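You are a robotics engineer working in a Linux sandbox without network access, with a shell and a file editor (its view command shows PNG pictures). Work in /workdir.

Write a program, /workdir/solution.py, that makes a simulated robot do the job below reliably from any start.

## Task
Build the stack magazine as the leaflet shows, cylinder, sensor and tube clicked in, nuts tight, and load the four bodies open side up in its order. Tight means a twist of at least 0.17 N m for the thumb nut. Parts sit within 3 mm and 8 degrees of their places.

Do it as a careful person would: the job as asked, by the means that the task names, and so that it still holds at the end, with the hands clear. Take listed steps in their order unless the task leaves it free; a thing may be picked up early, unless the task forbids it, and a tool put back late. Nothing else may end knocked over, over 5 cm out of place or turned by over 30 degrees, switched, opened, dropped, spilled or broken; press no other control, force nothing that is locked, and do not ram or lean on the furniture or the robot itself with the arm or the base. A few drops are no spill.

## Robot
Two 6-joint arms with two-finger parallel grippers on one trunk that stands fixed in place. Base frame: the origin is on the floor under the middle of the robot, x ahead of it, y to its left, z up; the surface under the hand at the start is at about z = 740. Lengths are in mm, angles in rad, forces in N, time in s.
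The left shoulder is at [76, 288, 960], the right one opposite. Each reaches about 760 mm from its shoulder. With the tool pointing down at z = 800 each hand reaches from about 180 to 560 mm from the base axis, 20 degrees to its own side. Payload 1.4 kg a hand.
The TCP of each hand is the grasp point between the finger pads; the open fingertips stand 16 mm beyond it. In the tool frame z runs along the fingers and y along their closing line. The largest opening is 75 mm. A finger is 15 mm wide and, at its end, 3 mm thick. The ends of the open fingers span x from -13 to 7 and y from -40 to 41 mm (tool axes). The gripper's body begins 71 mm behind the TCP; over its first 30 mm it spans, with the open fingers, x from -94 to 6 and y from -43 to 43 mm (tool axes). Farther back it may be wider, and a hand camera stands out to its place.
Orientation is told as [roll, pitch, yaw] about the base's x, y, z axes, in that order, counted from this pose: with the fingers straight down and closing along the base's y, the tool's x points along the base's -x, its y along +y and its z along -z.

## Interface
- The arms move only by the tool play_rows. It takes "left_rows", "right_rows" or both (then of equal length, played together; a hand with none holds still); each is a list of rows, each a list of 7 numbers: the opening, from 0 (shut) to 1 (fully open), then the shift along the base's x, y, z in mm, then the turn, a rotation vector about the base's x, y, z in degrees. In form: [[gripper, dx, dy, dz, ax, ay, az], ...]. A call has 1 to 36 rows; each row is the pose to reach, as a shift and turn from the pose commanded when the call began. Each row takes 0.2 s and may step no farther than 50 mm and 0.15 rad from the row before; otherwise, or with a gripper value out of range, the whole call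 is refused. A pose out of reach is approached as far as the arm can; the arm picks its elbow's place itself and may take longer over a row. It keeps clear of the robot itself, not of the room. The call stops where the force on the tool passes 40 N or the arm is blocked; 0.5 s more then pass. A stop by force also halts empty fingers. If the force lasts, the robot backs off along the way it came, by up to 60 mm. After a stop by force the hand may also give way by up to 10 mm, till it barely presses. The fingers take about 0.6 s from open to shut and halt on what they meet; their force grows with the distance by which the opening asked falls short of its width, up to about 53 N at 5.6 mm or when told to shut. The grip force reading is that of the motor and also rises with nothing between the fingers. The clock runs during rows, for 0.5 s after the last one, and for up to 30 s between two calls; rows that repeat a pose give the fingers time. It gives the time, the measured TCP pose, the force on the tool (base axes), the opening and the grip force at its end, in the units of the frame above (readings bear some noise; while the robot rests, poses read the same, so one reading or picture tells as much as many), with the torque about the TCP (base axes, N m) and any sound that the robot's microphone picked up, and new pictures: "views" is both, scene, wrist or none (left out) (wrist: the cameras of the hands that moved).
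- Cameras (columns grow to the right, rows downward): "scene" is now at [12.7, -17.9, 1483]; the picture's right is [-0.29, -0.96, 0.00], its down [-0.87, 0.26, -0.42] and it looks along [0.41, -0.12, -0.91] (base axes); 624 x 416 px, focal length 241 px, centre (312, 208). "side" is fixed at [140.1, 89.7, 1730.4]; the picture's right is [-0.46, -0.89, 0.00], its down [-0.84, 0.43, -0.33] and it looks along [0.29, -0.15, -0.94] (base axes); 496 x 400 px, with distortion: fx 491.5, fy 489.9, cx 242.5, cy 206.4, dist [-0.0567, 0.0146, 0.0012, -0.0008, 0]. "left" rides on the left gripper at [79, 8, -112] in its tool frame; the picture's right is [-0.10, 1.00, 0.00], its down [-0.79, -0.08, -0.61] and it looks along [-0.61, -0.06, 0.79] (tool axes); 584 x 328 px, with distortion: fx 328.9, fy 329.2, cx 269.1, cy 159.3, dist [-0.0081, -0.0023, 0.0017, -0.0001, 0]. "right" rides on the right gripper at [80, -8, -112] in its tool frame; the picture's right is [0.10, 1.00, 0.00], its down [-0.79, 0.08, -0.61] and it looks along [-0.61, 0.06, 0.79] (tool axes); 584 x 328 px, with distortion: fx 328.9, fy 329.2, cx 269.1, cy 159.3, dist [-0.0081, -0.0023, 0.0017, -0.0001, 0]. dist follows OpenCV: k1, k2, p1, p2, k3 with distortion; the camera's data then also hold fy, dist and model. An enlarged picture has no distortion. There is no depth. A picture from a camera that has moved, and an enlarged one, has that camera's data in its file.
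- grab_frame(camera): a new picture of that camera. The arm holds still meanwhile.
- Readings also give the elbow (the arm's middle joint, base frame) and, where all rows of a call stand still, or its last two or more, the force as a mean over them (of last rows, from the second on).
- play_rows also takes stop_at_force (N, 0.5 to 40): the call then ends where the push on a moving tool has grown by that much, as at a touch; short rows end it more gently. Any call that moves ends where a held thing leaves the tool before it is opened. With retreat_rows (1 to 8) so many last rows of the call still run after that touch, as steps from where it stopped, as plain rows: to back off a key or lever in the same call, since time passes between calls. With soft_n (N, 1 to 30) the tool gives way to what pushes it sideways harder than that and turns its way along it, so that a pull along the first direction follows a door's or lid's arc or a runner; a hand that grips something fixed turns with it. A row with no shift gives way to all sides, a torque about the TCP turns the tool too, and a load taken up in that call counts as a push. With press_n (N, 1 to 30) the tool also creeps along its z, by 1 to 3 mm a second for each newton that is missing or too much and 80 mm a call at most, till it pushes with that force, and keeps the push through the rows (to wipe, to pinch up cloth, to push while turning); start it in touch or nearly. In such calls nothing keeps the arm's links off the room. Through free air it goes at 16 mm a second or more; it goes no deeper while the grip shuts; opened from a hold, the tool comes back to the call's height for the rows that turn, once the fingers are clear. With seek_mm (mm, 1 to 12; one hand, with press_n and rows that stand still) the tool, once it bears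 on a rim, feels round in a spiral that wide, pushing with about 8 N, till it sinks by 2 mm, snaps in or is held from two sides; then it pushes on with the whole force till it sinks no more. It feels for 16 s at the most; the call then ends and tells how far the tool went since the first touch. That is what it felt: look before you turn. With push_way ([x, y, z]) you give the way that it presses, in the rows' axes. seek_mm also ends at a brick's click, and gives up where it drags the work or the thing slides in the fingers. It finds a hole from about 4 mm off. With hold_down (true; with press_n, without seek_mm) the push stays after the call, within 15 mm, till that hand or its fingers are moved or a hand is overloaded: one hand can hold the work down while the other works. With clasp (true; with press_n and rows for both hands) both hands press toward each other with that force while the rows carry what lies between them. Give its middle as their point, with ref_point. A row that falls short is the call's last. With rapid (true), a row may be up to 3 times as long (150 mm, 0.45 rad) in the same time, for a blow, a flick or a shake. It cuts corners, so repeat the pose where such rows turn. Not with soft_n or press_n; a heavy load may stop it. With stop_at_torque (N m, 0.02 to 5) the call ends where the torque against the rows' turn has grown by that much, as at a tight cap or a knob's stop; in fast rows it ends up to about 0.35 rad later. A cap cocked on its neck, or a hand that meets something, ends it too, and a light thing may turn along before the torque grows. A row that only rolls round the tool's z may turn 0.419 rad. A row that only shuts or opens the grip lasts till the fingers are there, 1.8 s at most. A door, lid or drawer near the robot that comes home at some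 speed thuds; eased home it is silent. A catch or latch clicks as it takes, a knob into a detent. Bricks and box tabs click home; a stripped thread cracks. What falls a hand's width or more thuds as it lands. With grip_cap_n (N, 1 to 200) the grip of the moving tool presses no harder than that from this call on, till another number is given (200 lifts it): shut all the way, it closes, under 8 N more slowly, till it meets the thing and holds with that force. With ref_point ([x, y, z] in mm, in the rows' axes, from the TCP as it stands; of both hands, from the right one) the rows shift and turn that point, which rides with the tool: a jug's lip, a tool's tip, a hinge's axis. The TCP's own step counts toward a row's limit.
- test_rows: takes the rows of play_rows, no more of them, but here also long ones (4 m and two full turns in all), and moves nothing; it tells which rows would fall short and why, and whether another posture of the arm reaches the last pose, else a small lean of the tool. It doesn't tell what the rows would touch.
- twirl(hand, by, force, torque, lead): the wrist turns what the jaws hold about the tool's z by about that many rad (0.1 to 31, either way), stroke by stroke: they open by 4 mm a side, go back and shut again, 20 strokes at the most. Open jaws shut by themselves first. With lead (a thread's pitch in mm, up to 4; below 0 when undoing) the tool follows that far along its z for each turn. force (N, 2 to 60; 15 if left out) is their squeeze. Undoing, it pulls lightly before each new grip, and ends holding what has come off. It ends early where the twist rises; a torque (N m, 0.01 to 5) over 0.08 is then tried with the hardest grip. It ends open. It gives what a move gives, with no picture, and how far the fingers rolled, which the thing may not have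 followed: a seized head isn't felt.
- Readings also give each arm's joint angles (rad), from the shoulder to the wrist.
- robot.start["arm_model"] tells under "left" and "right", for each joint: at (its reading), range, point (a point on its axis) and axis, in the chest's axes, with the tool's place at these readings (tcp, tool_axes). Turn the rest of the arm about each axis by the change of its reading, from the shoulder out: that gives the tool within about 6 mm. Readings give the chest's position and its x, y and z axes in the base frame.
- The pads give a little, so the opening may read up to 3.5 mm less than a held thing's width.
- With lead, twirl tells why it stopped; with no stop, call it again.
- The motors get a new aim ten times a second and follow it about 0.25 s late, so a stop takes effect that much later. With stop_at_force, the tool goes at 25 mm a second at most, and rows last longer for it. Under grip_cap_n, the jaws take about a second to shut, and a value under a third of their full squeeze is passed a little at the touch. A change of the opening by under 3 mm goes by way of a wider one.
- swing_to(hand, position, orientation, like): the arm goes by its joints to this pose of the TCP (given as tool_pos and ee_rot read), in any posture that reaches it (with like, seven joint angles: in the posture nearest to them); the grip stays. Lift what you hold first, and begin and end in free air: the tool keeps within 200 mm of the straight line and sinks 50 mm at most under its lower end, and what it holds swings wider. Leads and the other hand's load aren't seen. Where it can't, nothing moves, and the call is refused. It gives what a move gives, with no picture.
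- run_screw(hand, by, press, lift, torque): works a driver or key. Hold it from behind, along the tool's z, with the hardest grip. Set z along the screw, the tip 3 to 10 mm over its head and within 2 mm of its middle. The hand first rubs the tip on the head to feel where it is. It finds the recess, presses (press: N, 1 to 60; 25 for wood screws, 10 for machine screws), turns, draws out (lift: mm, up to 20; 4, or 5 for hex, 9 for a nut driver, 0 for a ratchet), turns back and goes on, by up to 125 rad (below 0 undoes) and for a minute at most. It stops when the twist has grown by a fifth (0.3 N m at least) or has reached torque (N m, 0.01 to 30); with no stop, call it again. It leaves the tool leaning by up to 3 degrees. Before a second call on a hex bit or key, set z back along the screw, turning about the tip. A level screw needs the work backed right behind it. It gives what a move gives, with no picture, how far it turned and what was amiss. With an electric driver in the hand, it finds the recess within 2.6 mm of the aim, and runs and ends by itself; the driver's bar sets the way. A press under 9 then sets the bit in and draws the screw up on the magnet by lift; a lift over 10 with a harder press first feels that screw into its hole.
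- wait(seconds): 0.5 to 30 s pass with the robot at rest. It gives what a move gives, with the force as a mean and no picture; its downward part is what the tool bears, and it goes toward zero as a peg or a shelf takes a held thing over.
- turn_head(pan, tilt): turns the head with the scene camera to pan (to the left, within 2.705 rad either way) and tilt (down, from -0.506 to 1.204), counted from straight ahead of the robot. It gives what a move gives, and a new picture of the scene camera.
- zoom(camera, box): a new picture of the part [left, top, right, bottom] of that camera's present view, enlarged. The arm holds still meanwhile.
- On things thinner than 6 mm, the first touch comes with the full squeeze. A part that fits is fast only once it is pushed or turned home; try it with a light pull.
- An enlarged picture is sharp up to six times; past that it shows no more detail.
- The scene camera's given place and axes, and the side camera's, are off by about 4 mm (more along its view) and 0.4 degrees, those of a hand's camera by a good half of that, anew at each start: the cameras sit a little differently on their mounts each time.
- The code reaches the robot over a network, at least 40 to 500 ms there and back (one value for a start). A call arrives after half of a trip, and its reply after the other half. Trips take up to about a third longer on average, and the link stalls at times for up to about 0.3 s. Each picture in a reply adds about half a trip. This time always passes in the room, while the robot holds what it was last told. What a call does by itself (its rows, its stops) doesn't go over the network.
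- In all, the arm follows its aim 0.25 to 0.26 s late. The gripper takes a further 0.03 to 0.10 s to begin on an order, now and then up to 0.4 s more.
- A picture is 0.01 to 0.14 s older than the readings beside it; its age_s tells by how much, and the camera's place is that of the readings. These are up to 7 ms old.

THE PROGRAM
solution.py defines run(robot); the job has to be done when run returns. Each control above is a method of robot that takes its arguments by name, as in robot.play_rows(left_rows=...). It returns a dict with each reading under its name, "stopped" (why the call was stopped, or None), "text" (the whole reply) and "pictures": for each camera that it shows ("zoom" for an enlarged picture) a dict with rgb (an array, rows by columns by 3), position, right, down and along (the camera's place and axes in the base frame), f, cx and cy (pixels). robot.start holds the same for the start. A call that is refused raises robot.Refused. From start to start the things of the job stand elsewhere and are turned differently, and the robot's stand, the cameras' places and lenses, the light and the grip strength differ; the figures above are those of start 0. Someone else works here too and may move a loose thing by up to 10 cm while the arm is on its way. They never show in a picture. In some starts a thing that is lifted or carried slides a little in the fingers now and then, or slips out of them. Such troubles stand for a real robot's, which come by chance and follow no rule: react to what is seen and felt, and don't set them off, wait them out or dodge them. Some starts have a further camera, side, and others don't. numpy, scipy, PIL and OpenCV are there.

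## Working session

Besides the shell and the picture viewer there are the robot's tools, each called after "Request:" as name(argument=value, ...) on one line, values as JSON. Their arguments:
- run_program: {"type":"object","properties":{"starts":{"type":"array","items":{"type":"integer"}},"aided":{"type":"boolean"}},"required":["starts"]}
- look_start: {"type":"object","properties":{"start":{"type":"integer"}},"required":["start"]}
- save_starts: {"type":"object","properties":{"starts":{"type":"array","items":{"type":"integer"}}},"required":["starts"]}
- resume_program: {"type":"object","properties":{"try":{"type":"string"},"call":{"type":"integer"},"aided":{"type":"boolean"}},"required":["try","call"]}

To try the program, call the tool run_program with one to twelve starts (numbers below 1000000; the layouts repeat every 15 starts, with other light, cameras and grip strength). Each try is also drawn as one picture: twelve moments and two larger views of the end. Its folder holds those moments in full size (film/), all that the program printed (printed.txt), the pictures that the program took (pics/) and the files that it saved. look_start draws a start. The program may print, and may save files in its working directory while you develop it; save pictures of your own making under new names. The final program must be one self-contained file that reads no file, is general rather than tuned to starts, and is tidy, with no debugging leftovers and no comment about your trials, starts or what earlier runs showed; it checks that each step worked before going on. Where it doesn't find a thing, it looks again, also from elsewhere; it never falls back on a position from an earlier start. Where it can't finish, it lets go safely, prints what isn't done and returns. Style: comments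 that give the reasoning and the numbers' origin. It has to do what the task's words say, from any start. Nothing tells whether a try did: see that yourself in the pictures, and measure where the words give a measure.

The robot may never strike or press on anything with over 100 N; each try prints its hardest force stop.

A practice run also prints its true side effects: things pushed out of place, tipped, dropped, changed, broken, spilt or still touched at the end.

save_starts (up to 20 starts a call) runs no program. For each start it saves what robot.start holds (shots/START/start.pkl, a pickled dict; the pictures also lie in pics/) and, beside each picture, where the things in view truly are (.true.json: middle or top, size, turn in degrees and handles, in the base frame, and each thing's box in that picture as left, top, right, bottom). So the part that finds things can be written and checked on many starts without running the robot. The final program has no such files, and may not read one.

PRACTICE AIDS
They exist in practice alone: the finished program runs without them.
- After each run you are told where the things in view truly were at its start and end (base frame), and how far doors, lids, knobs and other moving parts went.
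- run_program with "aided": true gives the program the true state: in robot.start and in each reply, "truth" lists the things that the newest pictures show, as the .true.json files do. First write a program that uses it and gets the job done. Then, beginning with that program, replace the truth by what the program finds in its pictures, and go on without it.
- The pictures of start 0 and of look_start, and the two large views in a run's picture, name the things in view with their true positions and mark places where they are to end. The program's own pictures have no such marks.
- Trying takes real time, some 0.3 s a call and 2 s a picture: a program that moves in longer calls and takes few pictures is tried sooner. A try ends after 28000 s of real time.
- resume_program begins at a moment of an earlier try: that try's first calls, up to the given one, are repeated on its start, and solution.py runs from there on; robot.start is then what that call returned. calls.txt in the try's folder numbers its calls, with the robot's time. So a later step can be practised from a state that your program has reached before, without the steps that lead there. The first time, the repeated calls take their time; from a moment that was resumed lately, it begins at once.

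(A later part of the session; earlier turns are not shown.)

```bash
cd /workdir; wc -l src/*; ls runs 2>/dev/null | tail -20; ls
```

```text
# NOTES (persistent)
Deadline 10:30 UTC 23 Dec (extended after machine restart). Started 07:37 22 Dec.
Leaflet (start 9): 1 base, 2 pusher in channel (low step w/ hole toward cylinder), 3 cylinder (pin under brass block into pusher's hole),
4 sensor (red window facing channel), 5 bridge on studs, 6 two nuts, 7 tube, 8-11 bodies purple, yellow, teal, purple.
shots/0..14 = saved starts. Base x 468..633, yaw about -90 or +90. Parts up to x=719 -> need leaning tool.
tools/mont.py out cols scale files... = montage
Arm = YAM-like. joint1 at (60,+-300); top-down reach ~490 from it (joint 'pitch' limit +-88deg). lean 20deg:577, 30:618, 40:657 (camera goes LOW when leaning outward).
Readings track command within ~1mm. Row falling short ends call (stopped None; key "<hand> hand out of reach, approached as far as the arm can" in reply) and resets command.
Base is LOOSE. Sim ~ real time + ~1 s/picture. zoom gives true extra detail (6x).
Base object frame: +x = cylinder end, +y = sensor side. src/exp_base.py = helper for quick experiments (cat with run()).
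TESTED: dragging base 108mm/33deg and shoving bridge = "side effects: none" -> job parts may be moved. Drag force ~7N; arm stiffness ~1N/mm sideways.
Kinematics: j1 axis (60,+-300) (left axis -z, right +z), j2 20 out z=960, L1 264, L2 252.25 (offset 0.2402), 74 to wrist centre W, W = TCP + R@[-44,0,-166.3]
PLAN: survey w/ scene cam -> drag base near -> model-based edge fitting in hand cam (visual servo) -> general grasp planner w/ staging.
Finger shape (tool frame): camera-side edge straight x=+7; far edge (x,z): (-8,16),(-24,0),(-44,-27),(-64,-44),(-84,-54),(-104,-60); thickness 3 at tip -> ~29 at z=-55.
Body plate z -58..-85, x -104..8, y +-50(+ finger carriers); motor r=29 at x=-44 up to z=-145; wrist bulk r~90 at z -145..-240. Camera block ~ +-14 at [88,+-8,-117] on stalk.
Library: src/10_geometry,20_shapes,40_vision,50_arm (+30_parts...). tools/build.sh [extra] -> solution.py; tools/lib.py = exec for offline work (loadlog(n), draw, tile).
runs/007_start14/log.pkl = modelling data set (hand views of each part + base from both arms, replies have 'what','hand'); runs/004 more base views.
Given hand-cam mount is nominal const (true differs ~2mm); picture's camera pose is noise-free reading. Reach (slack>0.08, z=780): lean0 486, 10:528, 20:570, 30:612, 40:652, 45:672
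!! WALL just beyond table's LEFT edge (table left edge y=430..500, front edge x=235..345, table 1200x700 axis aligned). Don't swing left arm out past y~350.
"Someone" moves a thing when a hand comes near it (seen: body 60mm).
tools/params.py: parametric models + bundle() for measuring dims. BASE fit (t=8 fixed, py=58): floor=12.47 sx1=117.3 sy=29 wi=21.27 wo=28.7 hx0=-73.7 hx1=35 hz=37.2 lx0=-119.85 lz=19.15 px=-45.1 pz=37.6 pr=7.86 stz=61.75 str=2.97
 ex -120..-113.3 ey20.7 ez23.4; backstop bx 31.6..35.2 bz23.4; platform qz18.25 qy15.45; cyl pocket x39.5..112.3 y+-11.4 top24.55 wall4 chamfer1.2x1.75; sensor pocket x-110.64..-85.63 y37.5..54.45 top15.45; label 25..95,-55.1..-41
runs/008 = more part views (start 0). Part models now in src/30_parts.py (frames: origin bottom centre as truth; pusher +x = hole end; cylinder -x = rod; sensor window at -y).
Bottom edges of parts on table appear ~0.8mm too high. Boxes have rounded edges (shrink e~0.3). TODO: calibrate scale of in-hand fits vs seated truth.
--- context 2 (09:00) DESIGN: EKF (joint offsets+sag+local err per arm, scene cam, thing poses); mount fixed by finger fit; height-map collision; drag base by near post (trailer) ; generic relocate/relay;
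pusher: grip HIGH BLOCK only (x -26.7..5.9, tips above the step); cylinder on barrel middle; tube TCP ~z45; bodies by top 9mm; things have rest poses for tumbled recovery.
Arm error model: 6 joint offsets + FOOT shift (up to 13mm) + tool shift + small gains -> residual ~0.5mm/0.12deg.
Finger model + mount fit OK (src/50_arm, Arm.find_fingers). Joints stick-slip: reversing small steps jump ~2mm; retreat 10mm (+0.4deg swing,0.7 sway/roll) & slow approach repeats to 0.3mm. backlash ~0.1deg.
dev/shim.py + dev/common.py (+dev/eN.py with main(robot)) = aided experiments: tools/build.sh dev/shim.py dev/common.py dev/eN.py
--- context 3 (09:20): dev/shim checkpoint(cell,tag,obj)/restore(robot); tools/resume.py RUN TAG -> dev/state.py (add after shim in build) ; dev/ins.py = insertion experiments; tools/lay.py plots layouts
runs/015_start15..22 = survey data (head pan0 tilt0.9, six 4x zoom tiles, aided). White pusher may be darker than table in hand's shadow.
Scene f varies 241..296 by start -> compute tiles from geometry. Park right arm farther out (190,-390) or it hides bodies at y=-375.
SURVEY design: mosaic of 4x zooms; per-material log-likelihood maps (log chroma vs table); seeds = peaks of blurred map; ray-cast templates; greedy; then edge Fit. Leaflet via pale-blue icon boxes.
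tools/simplan.py out.png starts... = offline planner check (tools/front.json = table edges). Table front: take FIRST edge going from table toward robot (stand edge is stronger).
   130 src/10_geometry.py
   172 src/20_shapes.py
   197 src/30_parts.py
   223 src/40_vision.py
   129 src/50_arm.py
   131 src/60_world.py
   378 src/70_robot.py
    48 src/75_cell.py
   284 src/80_plan.py
   157 src/85_hands.py
   212 src/87_fit.py
   160 src/88_stack.py
   317 src/90_survey.py
   155 src/95_job.py
  2693 total
052_start86
052_start87
052_start88
052_start89
052_start90
052_start91
052_start92
052_start93
054_start100
054_start101
054_start102
054_start103
054_start104
054_start84
054_start94
054_start95
054_start96
054_start97
054_start98
054_start99
__pycache__
dev
old
pics
runs
shots
solution.py
src
start0
tools
```

```bash
cd /workdir; cat src/87_fit.py src/85_hands.py
```

```text
# ---------------------------------------------------------------------------
# Fitting the parts in.
# ---------------------------------------------------------------------------

BRIDGE_TOP = 51.9
PUSHER_STOP = 4.8  # the pusher's x on the base when it touches the end of its channel
PITCH = 1.0  # of the studs' M6 thread
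# Where to aim beside the seat after a miss, along the camera's view and across it.
SIDESTEPS = ((0, 0), (0, 0), (0.8, 0), (-0.8, 0), (0, 0.7), (0, -0.7), (1.5, 0), (-1.5, 0))


def miss_of(arm, place):
    """How far the held part is from that place on the base, in the base's axes, by the newest picture."""
    base = arm.cell.base
    base.doubt(0.5, 0.3 * DEG)
    sight(arm, base)
    return (inv(base.place) @ arm.tool @ arm.grip - place)[:3, 3]


def push_home(arm, seat, place):
    """Pushes the lined-up part down, the harder the surer it is in its guides; tells if it is home."""
    for force in (6, 12, 20, 30) if seat.clicks else (6, 12):
        arm.press(force, 1.6 + seat.depth / 20, views="wrist")
        if seat.clicks and arm.clicked:
            return True
        height = miss_of(arm, place)[2]
        if height < 2.6 and not seat.clicks:
            return True
        if height > seat.depth - 2.2:
            # It stands on the rim, whose height is known. That tells how far it is from the
            # camera, which the picture of a small part leaves open by a millimetre or two.
            ray = unit((arm.grip - arm.mount)[:3, 3])
            sink = arm.tool[2, :3] @ ray
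            arm.taken = shifted(arm.grip, ray * np.clip((seat.depth - height) * sink / (sink ** 2 + 0.2), -2, 2))
            return False
    return False


def edge_first(arm, aim):
    """Poses that lead the tube into its bore from aim, 3 mm above it.

    The bore leaves it only 0.5 mm a side. Tipped by 9 degrees, its low edge dips 4 mm into the
    bore. It is pushed that way while it barely rests on the rim, or it would wedge there; the
    soft arm's aim goes 7 mm too far, so that the bore's wall centres it. Then it is set upright.
    """
    bottom, level = (aim @ arm.grip)[:3, 3], unit(aim[:3, 1] * [1, 1, 0])
    steps = ((-4, 3, 9), (-4, -3.5, 9), (7, -4.5, 9), (7, -9.5, 9), (4.5, -10, 5), (0.5, -10.5, 0))
    ways = [[pose(bottom + ahead * np.cross(axis, EZ) + up * EZ, rot(tip * DEG * axis)) @ pose(-bottom) @ aim
             for ahead, up, tip in steps] for axis in (level, -level)]
    return max(ways, key=lambda way: arm.slack(np.array(way)).min())


def insert(arm, seat, place):
    """Brings the held part to its place on the base. After a miss it lifts it and tries again."""
    base, thing = arm.cell.base, arm.held
    points = thing.shape.corners * [1, 1, 0] if len(thing.kind.spins) < ROUND else np.zeros((1, 3))
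    arm.travel(base.place @ shifted(place, (seat.depth + 12) * EZ) @ inv(arm.grip), look=True)
    arm.clicked = False
    for along, across in SIDESTEPS:
        check_grip(arm)
        sight(arm, base)
        side = (inv(base.place) @ arm.tool)[:3, 1]
        above = shifted(place, along * np.cross(side, EZ) + across * side + (seat.depth + 3) * EZ)
        aim = line_up(arm, base, above, points, seat.play)
        if seat.name == "tube":
            arm.follow(edge_first(arm, aim), pace=1.6)
        else:
            arm.follow([aim, shifted(aim, -7 * EZ)], pace=1.2)
        home = push_home(arm, seat, place)
        arm.ease()
        if home:
            return
        # A light pull tells a part that is fast, though no click was heard, from a loose one.
        arm.follow([shifted(arm.tool, 5 * EZ)], pace=2, look=True)
        if seat.clicks and (arm.clicked or miss_of(arm, place)[2] < 1):
            return
        arm.follow([base.place @ shifted(above, 5 * EZ) @ inv(arm.grip)], pace=4, look=True)
    raise Trouble(f"the {thing.name} doesn't go in")


def push_to_stop(arm):
    """Slides the held pusher to the end of its channel, where its hole meets the cylinder's pin."""
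    base, start = arm.cell.base, arm.tool
    way = base.place[:3, 0]
    for pushed in (4, 6.5, 9, 11.5):
        arm.follow([shifted(arm.tool, (4 if pushed == 4 else 2.5) * way)], pace=1, look=True)
        base.doubt(1, 0.5 * DEG)
        sight(arm, base)
        if (inv(base.place) @ arm.tool @ arm.grip)[0, 3] > PUSHER_STOP - 1.2:
            break
    # The soft arm would spring forward as the fingers open.
    arm.follow([shifted(arm.tool, min((arm.tool - start)[:3, 3] @ way + 2 - pushed, 0) * way)], pace=2)


def seated(arm, thing, shift, turn):
    """Measures a fitted part, which may be that far off: its pose on the base, and the fit's support."""
    fit = arm.fit(arm.view, thing, spread(shift, turn))
    return inv(thing.host.place) @ arm.eye(arm.view)[0] @ fit.place, fit.support


def upside_down(arm, place):
    """Tells if the nut that has just been put on its stud is the wrong way up, as after a fall.
    Its faces look alike, but then it slides past the start of the thread, 6 mm down to the bridge."""
    arm.frame()
    if miss_of(arm, place)[2] > -3.5:
        return False
    check_grip(arm)  # it may only have slid in the fingers
    return miss_of(arm, place)[2] < -3.5


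def round_nut(nut, yaws):
    """The upright tool's poses round a nut on its stud. At this height the pads cover the nut all
    along its way, and their tips clear the bridge by 4 mm."""
    point = apply(nut.host.place, (*nut.seat[:2, 3], BRIDGE_TOP + 10))
    return np.array([flat_pose(*point, yaw) for yaw in yaws]).reshape(-1, 4, 4) @ pose(-DOWN @ PAD, DOWN)


def arc_round(arm, nut):
    """The yaws of the longest sweep, clockwise and about half a turn, that a hand can make round a nut."""
    out = nut.place[:3, 3] - SHOULDERS[arm.name]
    yaws = np.arctan2(out[1], out[0]) + np.arange(2.1, -2.1, -0.13)
    tools = round_nut(nut, yaws)
    free = (arm.slack(tools) > LEAST_SLACK) & (arm.cell.relief(nut).clearance(tools, cached_points(32)) > -1)
    runs = [list(run) for ok, run in itertools.groupby(range(len(free)), free.__getitem__) if ok]
    run = max(runs, key=len, default=[])
    spare = max(len(run) - 27, 0) // 2
    return yaws[run[spare:spare + 27]]


def reach_nut(cell, nut, holder):
    """Brings round a nut the fingers that can turn it the farthest; gives that arm and its sweep.
    holder is the arm that has just put the nut on its stud, if any."""
    arcs = {arm: yaws for arm in cell.arms if len(yaws := arc_round(arm, nut)) >= 8}
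    if not arcs:
        raise Trouble("no hand has room to turn the nut")
    arm = max(arcs, key=lambda arm: len(arcs[arm]) * (1.4 if arm is holder else 1)
              / (1 + arm.dislike(round_nut(nut, arcs[arm])[4])))
    yaws = arcs[arm]
    if arm is holder and min(gap(arm.tool, tool)[1] for tool in round_nut(nut, yaws)) < 0.3:
        return arm, yaws
    if holder:
        leave(holder, 45)
    arm.opening = 32
    arm.travel(arm.raised(round_nut(nut, yaws)[4], 25), look=True)
    sight(arm, cell.base)
    arm.settle(shifted(round_nut(nut, yaws)[4], 14 * EZ))
    sight(arm, cell.base)
    arm.follow([round_nut(nut, yaws)[4]], pace=4)
    return arm, yaws


def regrip(arm, nut, yaws):
    """Opens the fingers, takes them back round the nut to the first of these yaws, and shuts them."""
    base = nut.host
    here = np.argmin([gap(arm.tool, tool)[1] for tool in round_nut(nut, yaws)])
    moved = arm.reply["stopped"] or gap(arm.tool, round_nut(nut, yaws)[here])[0] > 4
    arm.open(32, **({"views": "wrist"} if moved else {}))
    if moved:  # a hard twist may have taken the loose base along
        base.doubt(3, 3 * DEG)
        sight(arm, base)
    arm.follow(round_nut(nut, yaws[here::-1]), pace=40, look=True)
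    for attempt in range(3):
        base.doubt(0.5, 0.3 * DEG)
        sight(arm, base)
        if gap(arm.tool, round_nut(nut, yaws)[0])[0] < 3 + attempt:
            break
        arm.settle(round_nut(nut, yaws)[0])
    place, support = seated(arm, nut, (0.2, 0.2, 2), 0.5 * DEG)
    if support > LEAST_SUPPORT and place[2, 3] < BRIDGE_TOP + 9:  # the thread starts 6 mm over the bridge
        nut.seat = shifted(nut.seat, (place - nut.seat)[2, 3] * EZ)
    arm.open(0)
    if not 18 < arm.width < 24:
        raise Trouble("the fingers didn't close squarely on the nut")


def turn_nut(arm, nut, turns, **options):
    """Turns the gripped nut clockwise through these angles; gives the twist that is felt at the end."""
    axis, tool = pose(nut.place[:3, 3]), arm.tool
    tools = [axis @ flat_pose(0, 0, -PITCH * turn / (2 * np.pi), -turn) @ inv(axis) @ tool for turn in turns]
    reply = arm.play([row_to(arm.reading, arm.reading_for(tool)) for tool in tools], **options)
    # Its height is reckoned from the turns, in case the next picture doesn't tell it.
    nut.seat = shifted(nut.seat, -min(PITCH * gap(tool, arm.tool)[1] / (2 * np.pi), nut.seat[2, 3] - BRIDGE_TOP) * EZ)
    return reply[arm.name + "_moment"][2]


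def tighten(arm, yaws, nut):
    """Runs a nut down its stud, stroke by stroke, and pulls it tight.

    Once it bears on the bridge the twist grows by 1 N m for each rad, and at about 0.4 N m the
    pads slip or the loose base turns along, which spares the thread. A stroke's stop at 0.3 N m
    includes the joints' friction, so a pull of 0.55 rad follows, and the twist must then stand well
    over the 0.17 N m asked for. Where that friction hides some of it, a second stroke that is
    stopped at once bears the first one out.
    """
    free, bears, pulls = [0.06], False, 0  # free: the twist that is felt while the nut runs freely
    for _ in range(560 // (len(yaws) - 4)):  # 11 turns; the thread takes 6
        regrip(arm, nut, yaws)
        if bears:
            twist = turn_nut(arm, nut, np.minimum(0.05 * np.arange(1, 14), 0.55)) - np.median(free)
            if twist > (0.1 if pulls else 0.22):
                return leave(arm, 45)
            bears, pulls = False, pulls + 1
        else:
            start = arm.tool
            twist = turn_nut(arm, nut, 0.13 * np.arange(1, len(yaws) - 3), stop_at_torque=0.3)
            hard = arm.reply["stopped"] or twist - np.median(free) > 0.2
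            free += [] if hard else [twist]
            bears = hard and nut.seat[2, 3] < BRIDGE_TOP + 3.5  # the picture puts it up to 2.5 mm too high
            pulls *= bool(arm.reply["stopped"] and gap(start, arm.tool)[1] < 0.7)
    raise Trouble("the nut doesn't get tight")


# ---------------------------------------------------------------------------
# Handling: take a thing, put it down, fit it in.
# ---------------------------------------------------------------------------

LEAST_SUPPORT = 0.4  # true fits find 55 to 100 % of the edges


def look_from(cell, eyes, target):
    """Takes a picture of target from one of these points; gives the arm that did."""
    (tool, cost), arm = min(((arm.viewpoint(eyes, target), arm) for arm in cell.arms), key=lambda best: best[0][1])
    if cost == np.inf:
        raise Trouble("no hand gets a view")
    arm.travel(tool, look=True)
    return arm


def look_at(cell, thing):
    middle = thing.corners.mean(0)
    return look_from(cell, np.concatenate([middle + r * spokes(EZ, 12) + 190 * EZ for r in (90, 160)]), middle)


def sight(arm, thing):
    """Measures a thing in the hand's newest picture. A second try allows that it was nudged, or
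    that the arm is farther off than usual."""
    for _ in range(2):
        fit = arm.fit(arm.view, thing)
        if fit.support > LEAST_SUPPORT:
            arm.believe(fit)
            return
        thing.doubt(6, 5 * DEG)
        arm.belief.fade(arm.foot, 1, [4] * 3)
    raise Trouble(f"the {thing.name} isn't where it was expected")


def take(arm, thing, hold, width):
    """Closes the fingers on a thing, with the tool at hold in the thing's frame."""
    thing.suspect = True  # till it has been put down again
    height = max(thing.corners[:, 2].max() - (thing.place @ hold)[2, 3] + 24, 25)  # the tips 8 mm over it
    arm.opening = min(width + ROOM_TO_TAKE, FULL_OPENING)
    arm.travel(arm.raised(thing.place @ hold, height + 5), look=True)
    sight(arm, thing)
    for _ in range(3):  # the joints have play, so a correction is checked before the fingers go down
        if gap(arm.tool, arm.raised(thing.place @ hold, height + 2))[0] < 4:
            break
        arm.settle(arm.raised(thing.place @ hold, height))
        sight(arm, thing)
    arm.follow([shifted(thing.place @ hold, 20 * EZ), thing.place @ hold], pace=5, look=True, stop_at_force=25)
    for attempt in range(5):
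        sight(arm, thing)
        miss = pose_step(inv(arm.tool) @ thing.place @ hold)
        if norm(miss[:3] / (1.5, 2, 1.2)) < 1 + attempt / 3 and norm(miss[3:]) < 2.5 * DEG:
            break
        if attempt == 4 or (arm.reply[arm.name + "_wrist_force"][2] > 12 and miss[2] > 3):
            raise Trouble(f"the fingers don't get round the {thing.name}")
        arm.settle(thing.place @ hold)
    arm.open(0)
    if not width - 4.5 < arm.width < width + 2:
        arm.open(width + ROOM_TO_TAKE)
        raise Trouble(f"the fingers didn't close squarely on the {thing.name}")
    # Closing centres the thing between the pads and squares it with them.
    arm.held = thing
    arm.taken = arm.grip = step_pose(miss * [1, 0, 1, 0, 1, 0]) @ inv(hold)


def check_grip(arm):
    """Measures the held thing in a close picture, once as it was taken and once as if it had slid."""
    points = apply(inv(arm.mount) @ arm.grip, arm.held.shape.corners)
    view = arm.close_up(points, 8)
    fit, slid = arm.look_at_held(view, 0), arm.look_at_held(view, 5)
    if slid.support > fit.support + (0.12 if gap(arm.mount @ fit.place, arm.taken)[0] < 2 else -0.04):
        fit, arm.taken = slid, arm.mount @ slid.place
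    if fit.support < 0.3:  # in a dim picture, the faint edges of a nut are missed
        raise Trouble(f"the {arm.held.name} doesn't lie in the fingers as it should")
    arm.grip = arm.mount @ fit.place


def leave(arm, height):
    """Lets go, rises by height and takes a picture."""
    arm.held = None
    arm.open(arm.width + 1 + ROOM_TO_LEAVE)
    above = arm.raised(arm.tool, height)
    try:
        arm.follow([above], pace=15, look=True)
    except Trouble:  # the first rows only took a load off, or a finger brushed the part
        arm.follow([above], pace=15, look=True)


def put(arm, goal):
    """Sets the held thing down on the table."""
    thing = arm.held
    arm.travel(arm.raised(goal @ inv(arm.grip), 20), look=True)
    check_grip(arm)
    tool = goal @ inv(arm.grip)
    arm.follow([shifted(tool, 12 * EZ), shifted(tool, -0.7 * EZ)], pace=5)
    thing.lay(shifted(thing.kind.landing(arm.tool @ arm.grip), TABLE_Z * EZ), 1.5, 2 * DEG)
    if abs(goal[2, :3]).max() < 0.999:  # it tips onto its face, and a round thing may roll on
        thing.doubt(5, 5 * DEG)
    leave(arm, 30)
    sight(arm, thing)
    thing.suspect = False


def set_aside(arm):
    """Lowers the held thing onto the nearest free spot, by touch, as it may lie askew in the fingers."""
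    places, room = free_places(arm.cell, arm.held, rest=arm.held.kind.resting(arm.held.place[:3, :3]))
    tools = places[room > 25] @ inv(arm.grip)
    costs = np.linalg.norm(tools - arm.tool, axis=-2) @ (1, 0, 1, 0.01)
    good = np.minimum(arm.slack(tools), arm.slack(pose(30 * EZ) @ tools)) > LEAST_SLACK
    good &= arm.cell.relief(arm.held).clearance(tools, cached_points(round(arm.width + 10))) > -2
    tool = tools[np.where(good, costs, np.inf).argmin()] if good.any() else arm.held.place @ inv(arm.grip)
    arm.travel(arm.raised(tool, 30))
    arm.follow([shifted(tool, 18 * EZ)], pace=6)
    arm.press(3, 3)
    arm.held.lay(shifted(arm.held.kind.landing(arm.tool @ arm.grip), TABLE_Z * EZ), 4, 10 * DEG)
    leave(arm, 50)


def offset(place, goal, points):
    """How far the worst of these points of a thing at place lies beside its goal."""
    return np.linalg.norm((apply(place, points) - apply(goal, points))[:, :2], axis=1).max()


def line_up(arm, base, seat, points, play):
    """Brings the held thing to seat, in the base's frame, and gives the tool's best pose to aim at.

    Each move ends a little off at random, so later misses are only corrected in part.
    """
    aim = base.place @ seat @ inv(arm.grip)
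    for attempt in range(1, 7):
        arm.settle(aim)
        sight(arm, base)
        miss = offset(arm.tool @ arm.grip, base.place @ seat, points)
        aim = between(arm.tool, base.place @ seat @ inv(arm.grip), max(1 / attempt, (miss - 1) / max(miss, 1)))
        if miss < play * (0.7 + 0.3 * attempt):
            return aim
    raise Trouble(f"the {arm.held.name} can't be lined up")


def drag(move):
    """Pulls the base along; of a long way, only the first 100 mm."""
    arm, base = move.arm, move.thing
    path = move.path if len(move.path) < 9 else move.path[:6]
    take(arm, base, move.hold, move.width)
    arm.held = None  # it stays on the table
    tools = [place @ inv(path[0]) @ arm.tool for place in path]
    # The soft arm trails its aim by 9 mm under the base's friction, and by more at times.
    lead = 9 * unit((tools[-1] - arm.tool)[:3, 3])
    with contextlib.suppress(Trouble):
        arm.follow(tools[1:] + [shifted(tools[-1], lead)], pace=8)
    if not arm.reply["stopped"]:
        arm.play([np.r_[-lead, 0, 0, 0]])
    k = np.argmin([gap(tool, arm.tool)[0] for tool in tools])
    base.lay(shifted(path[k], (arm.tool - tools[k])[:3, 3] * [1, 1, 0]), 8, 8 * DEG)
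    leave(arm, 70)
    sight(arm, base)
```

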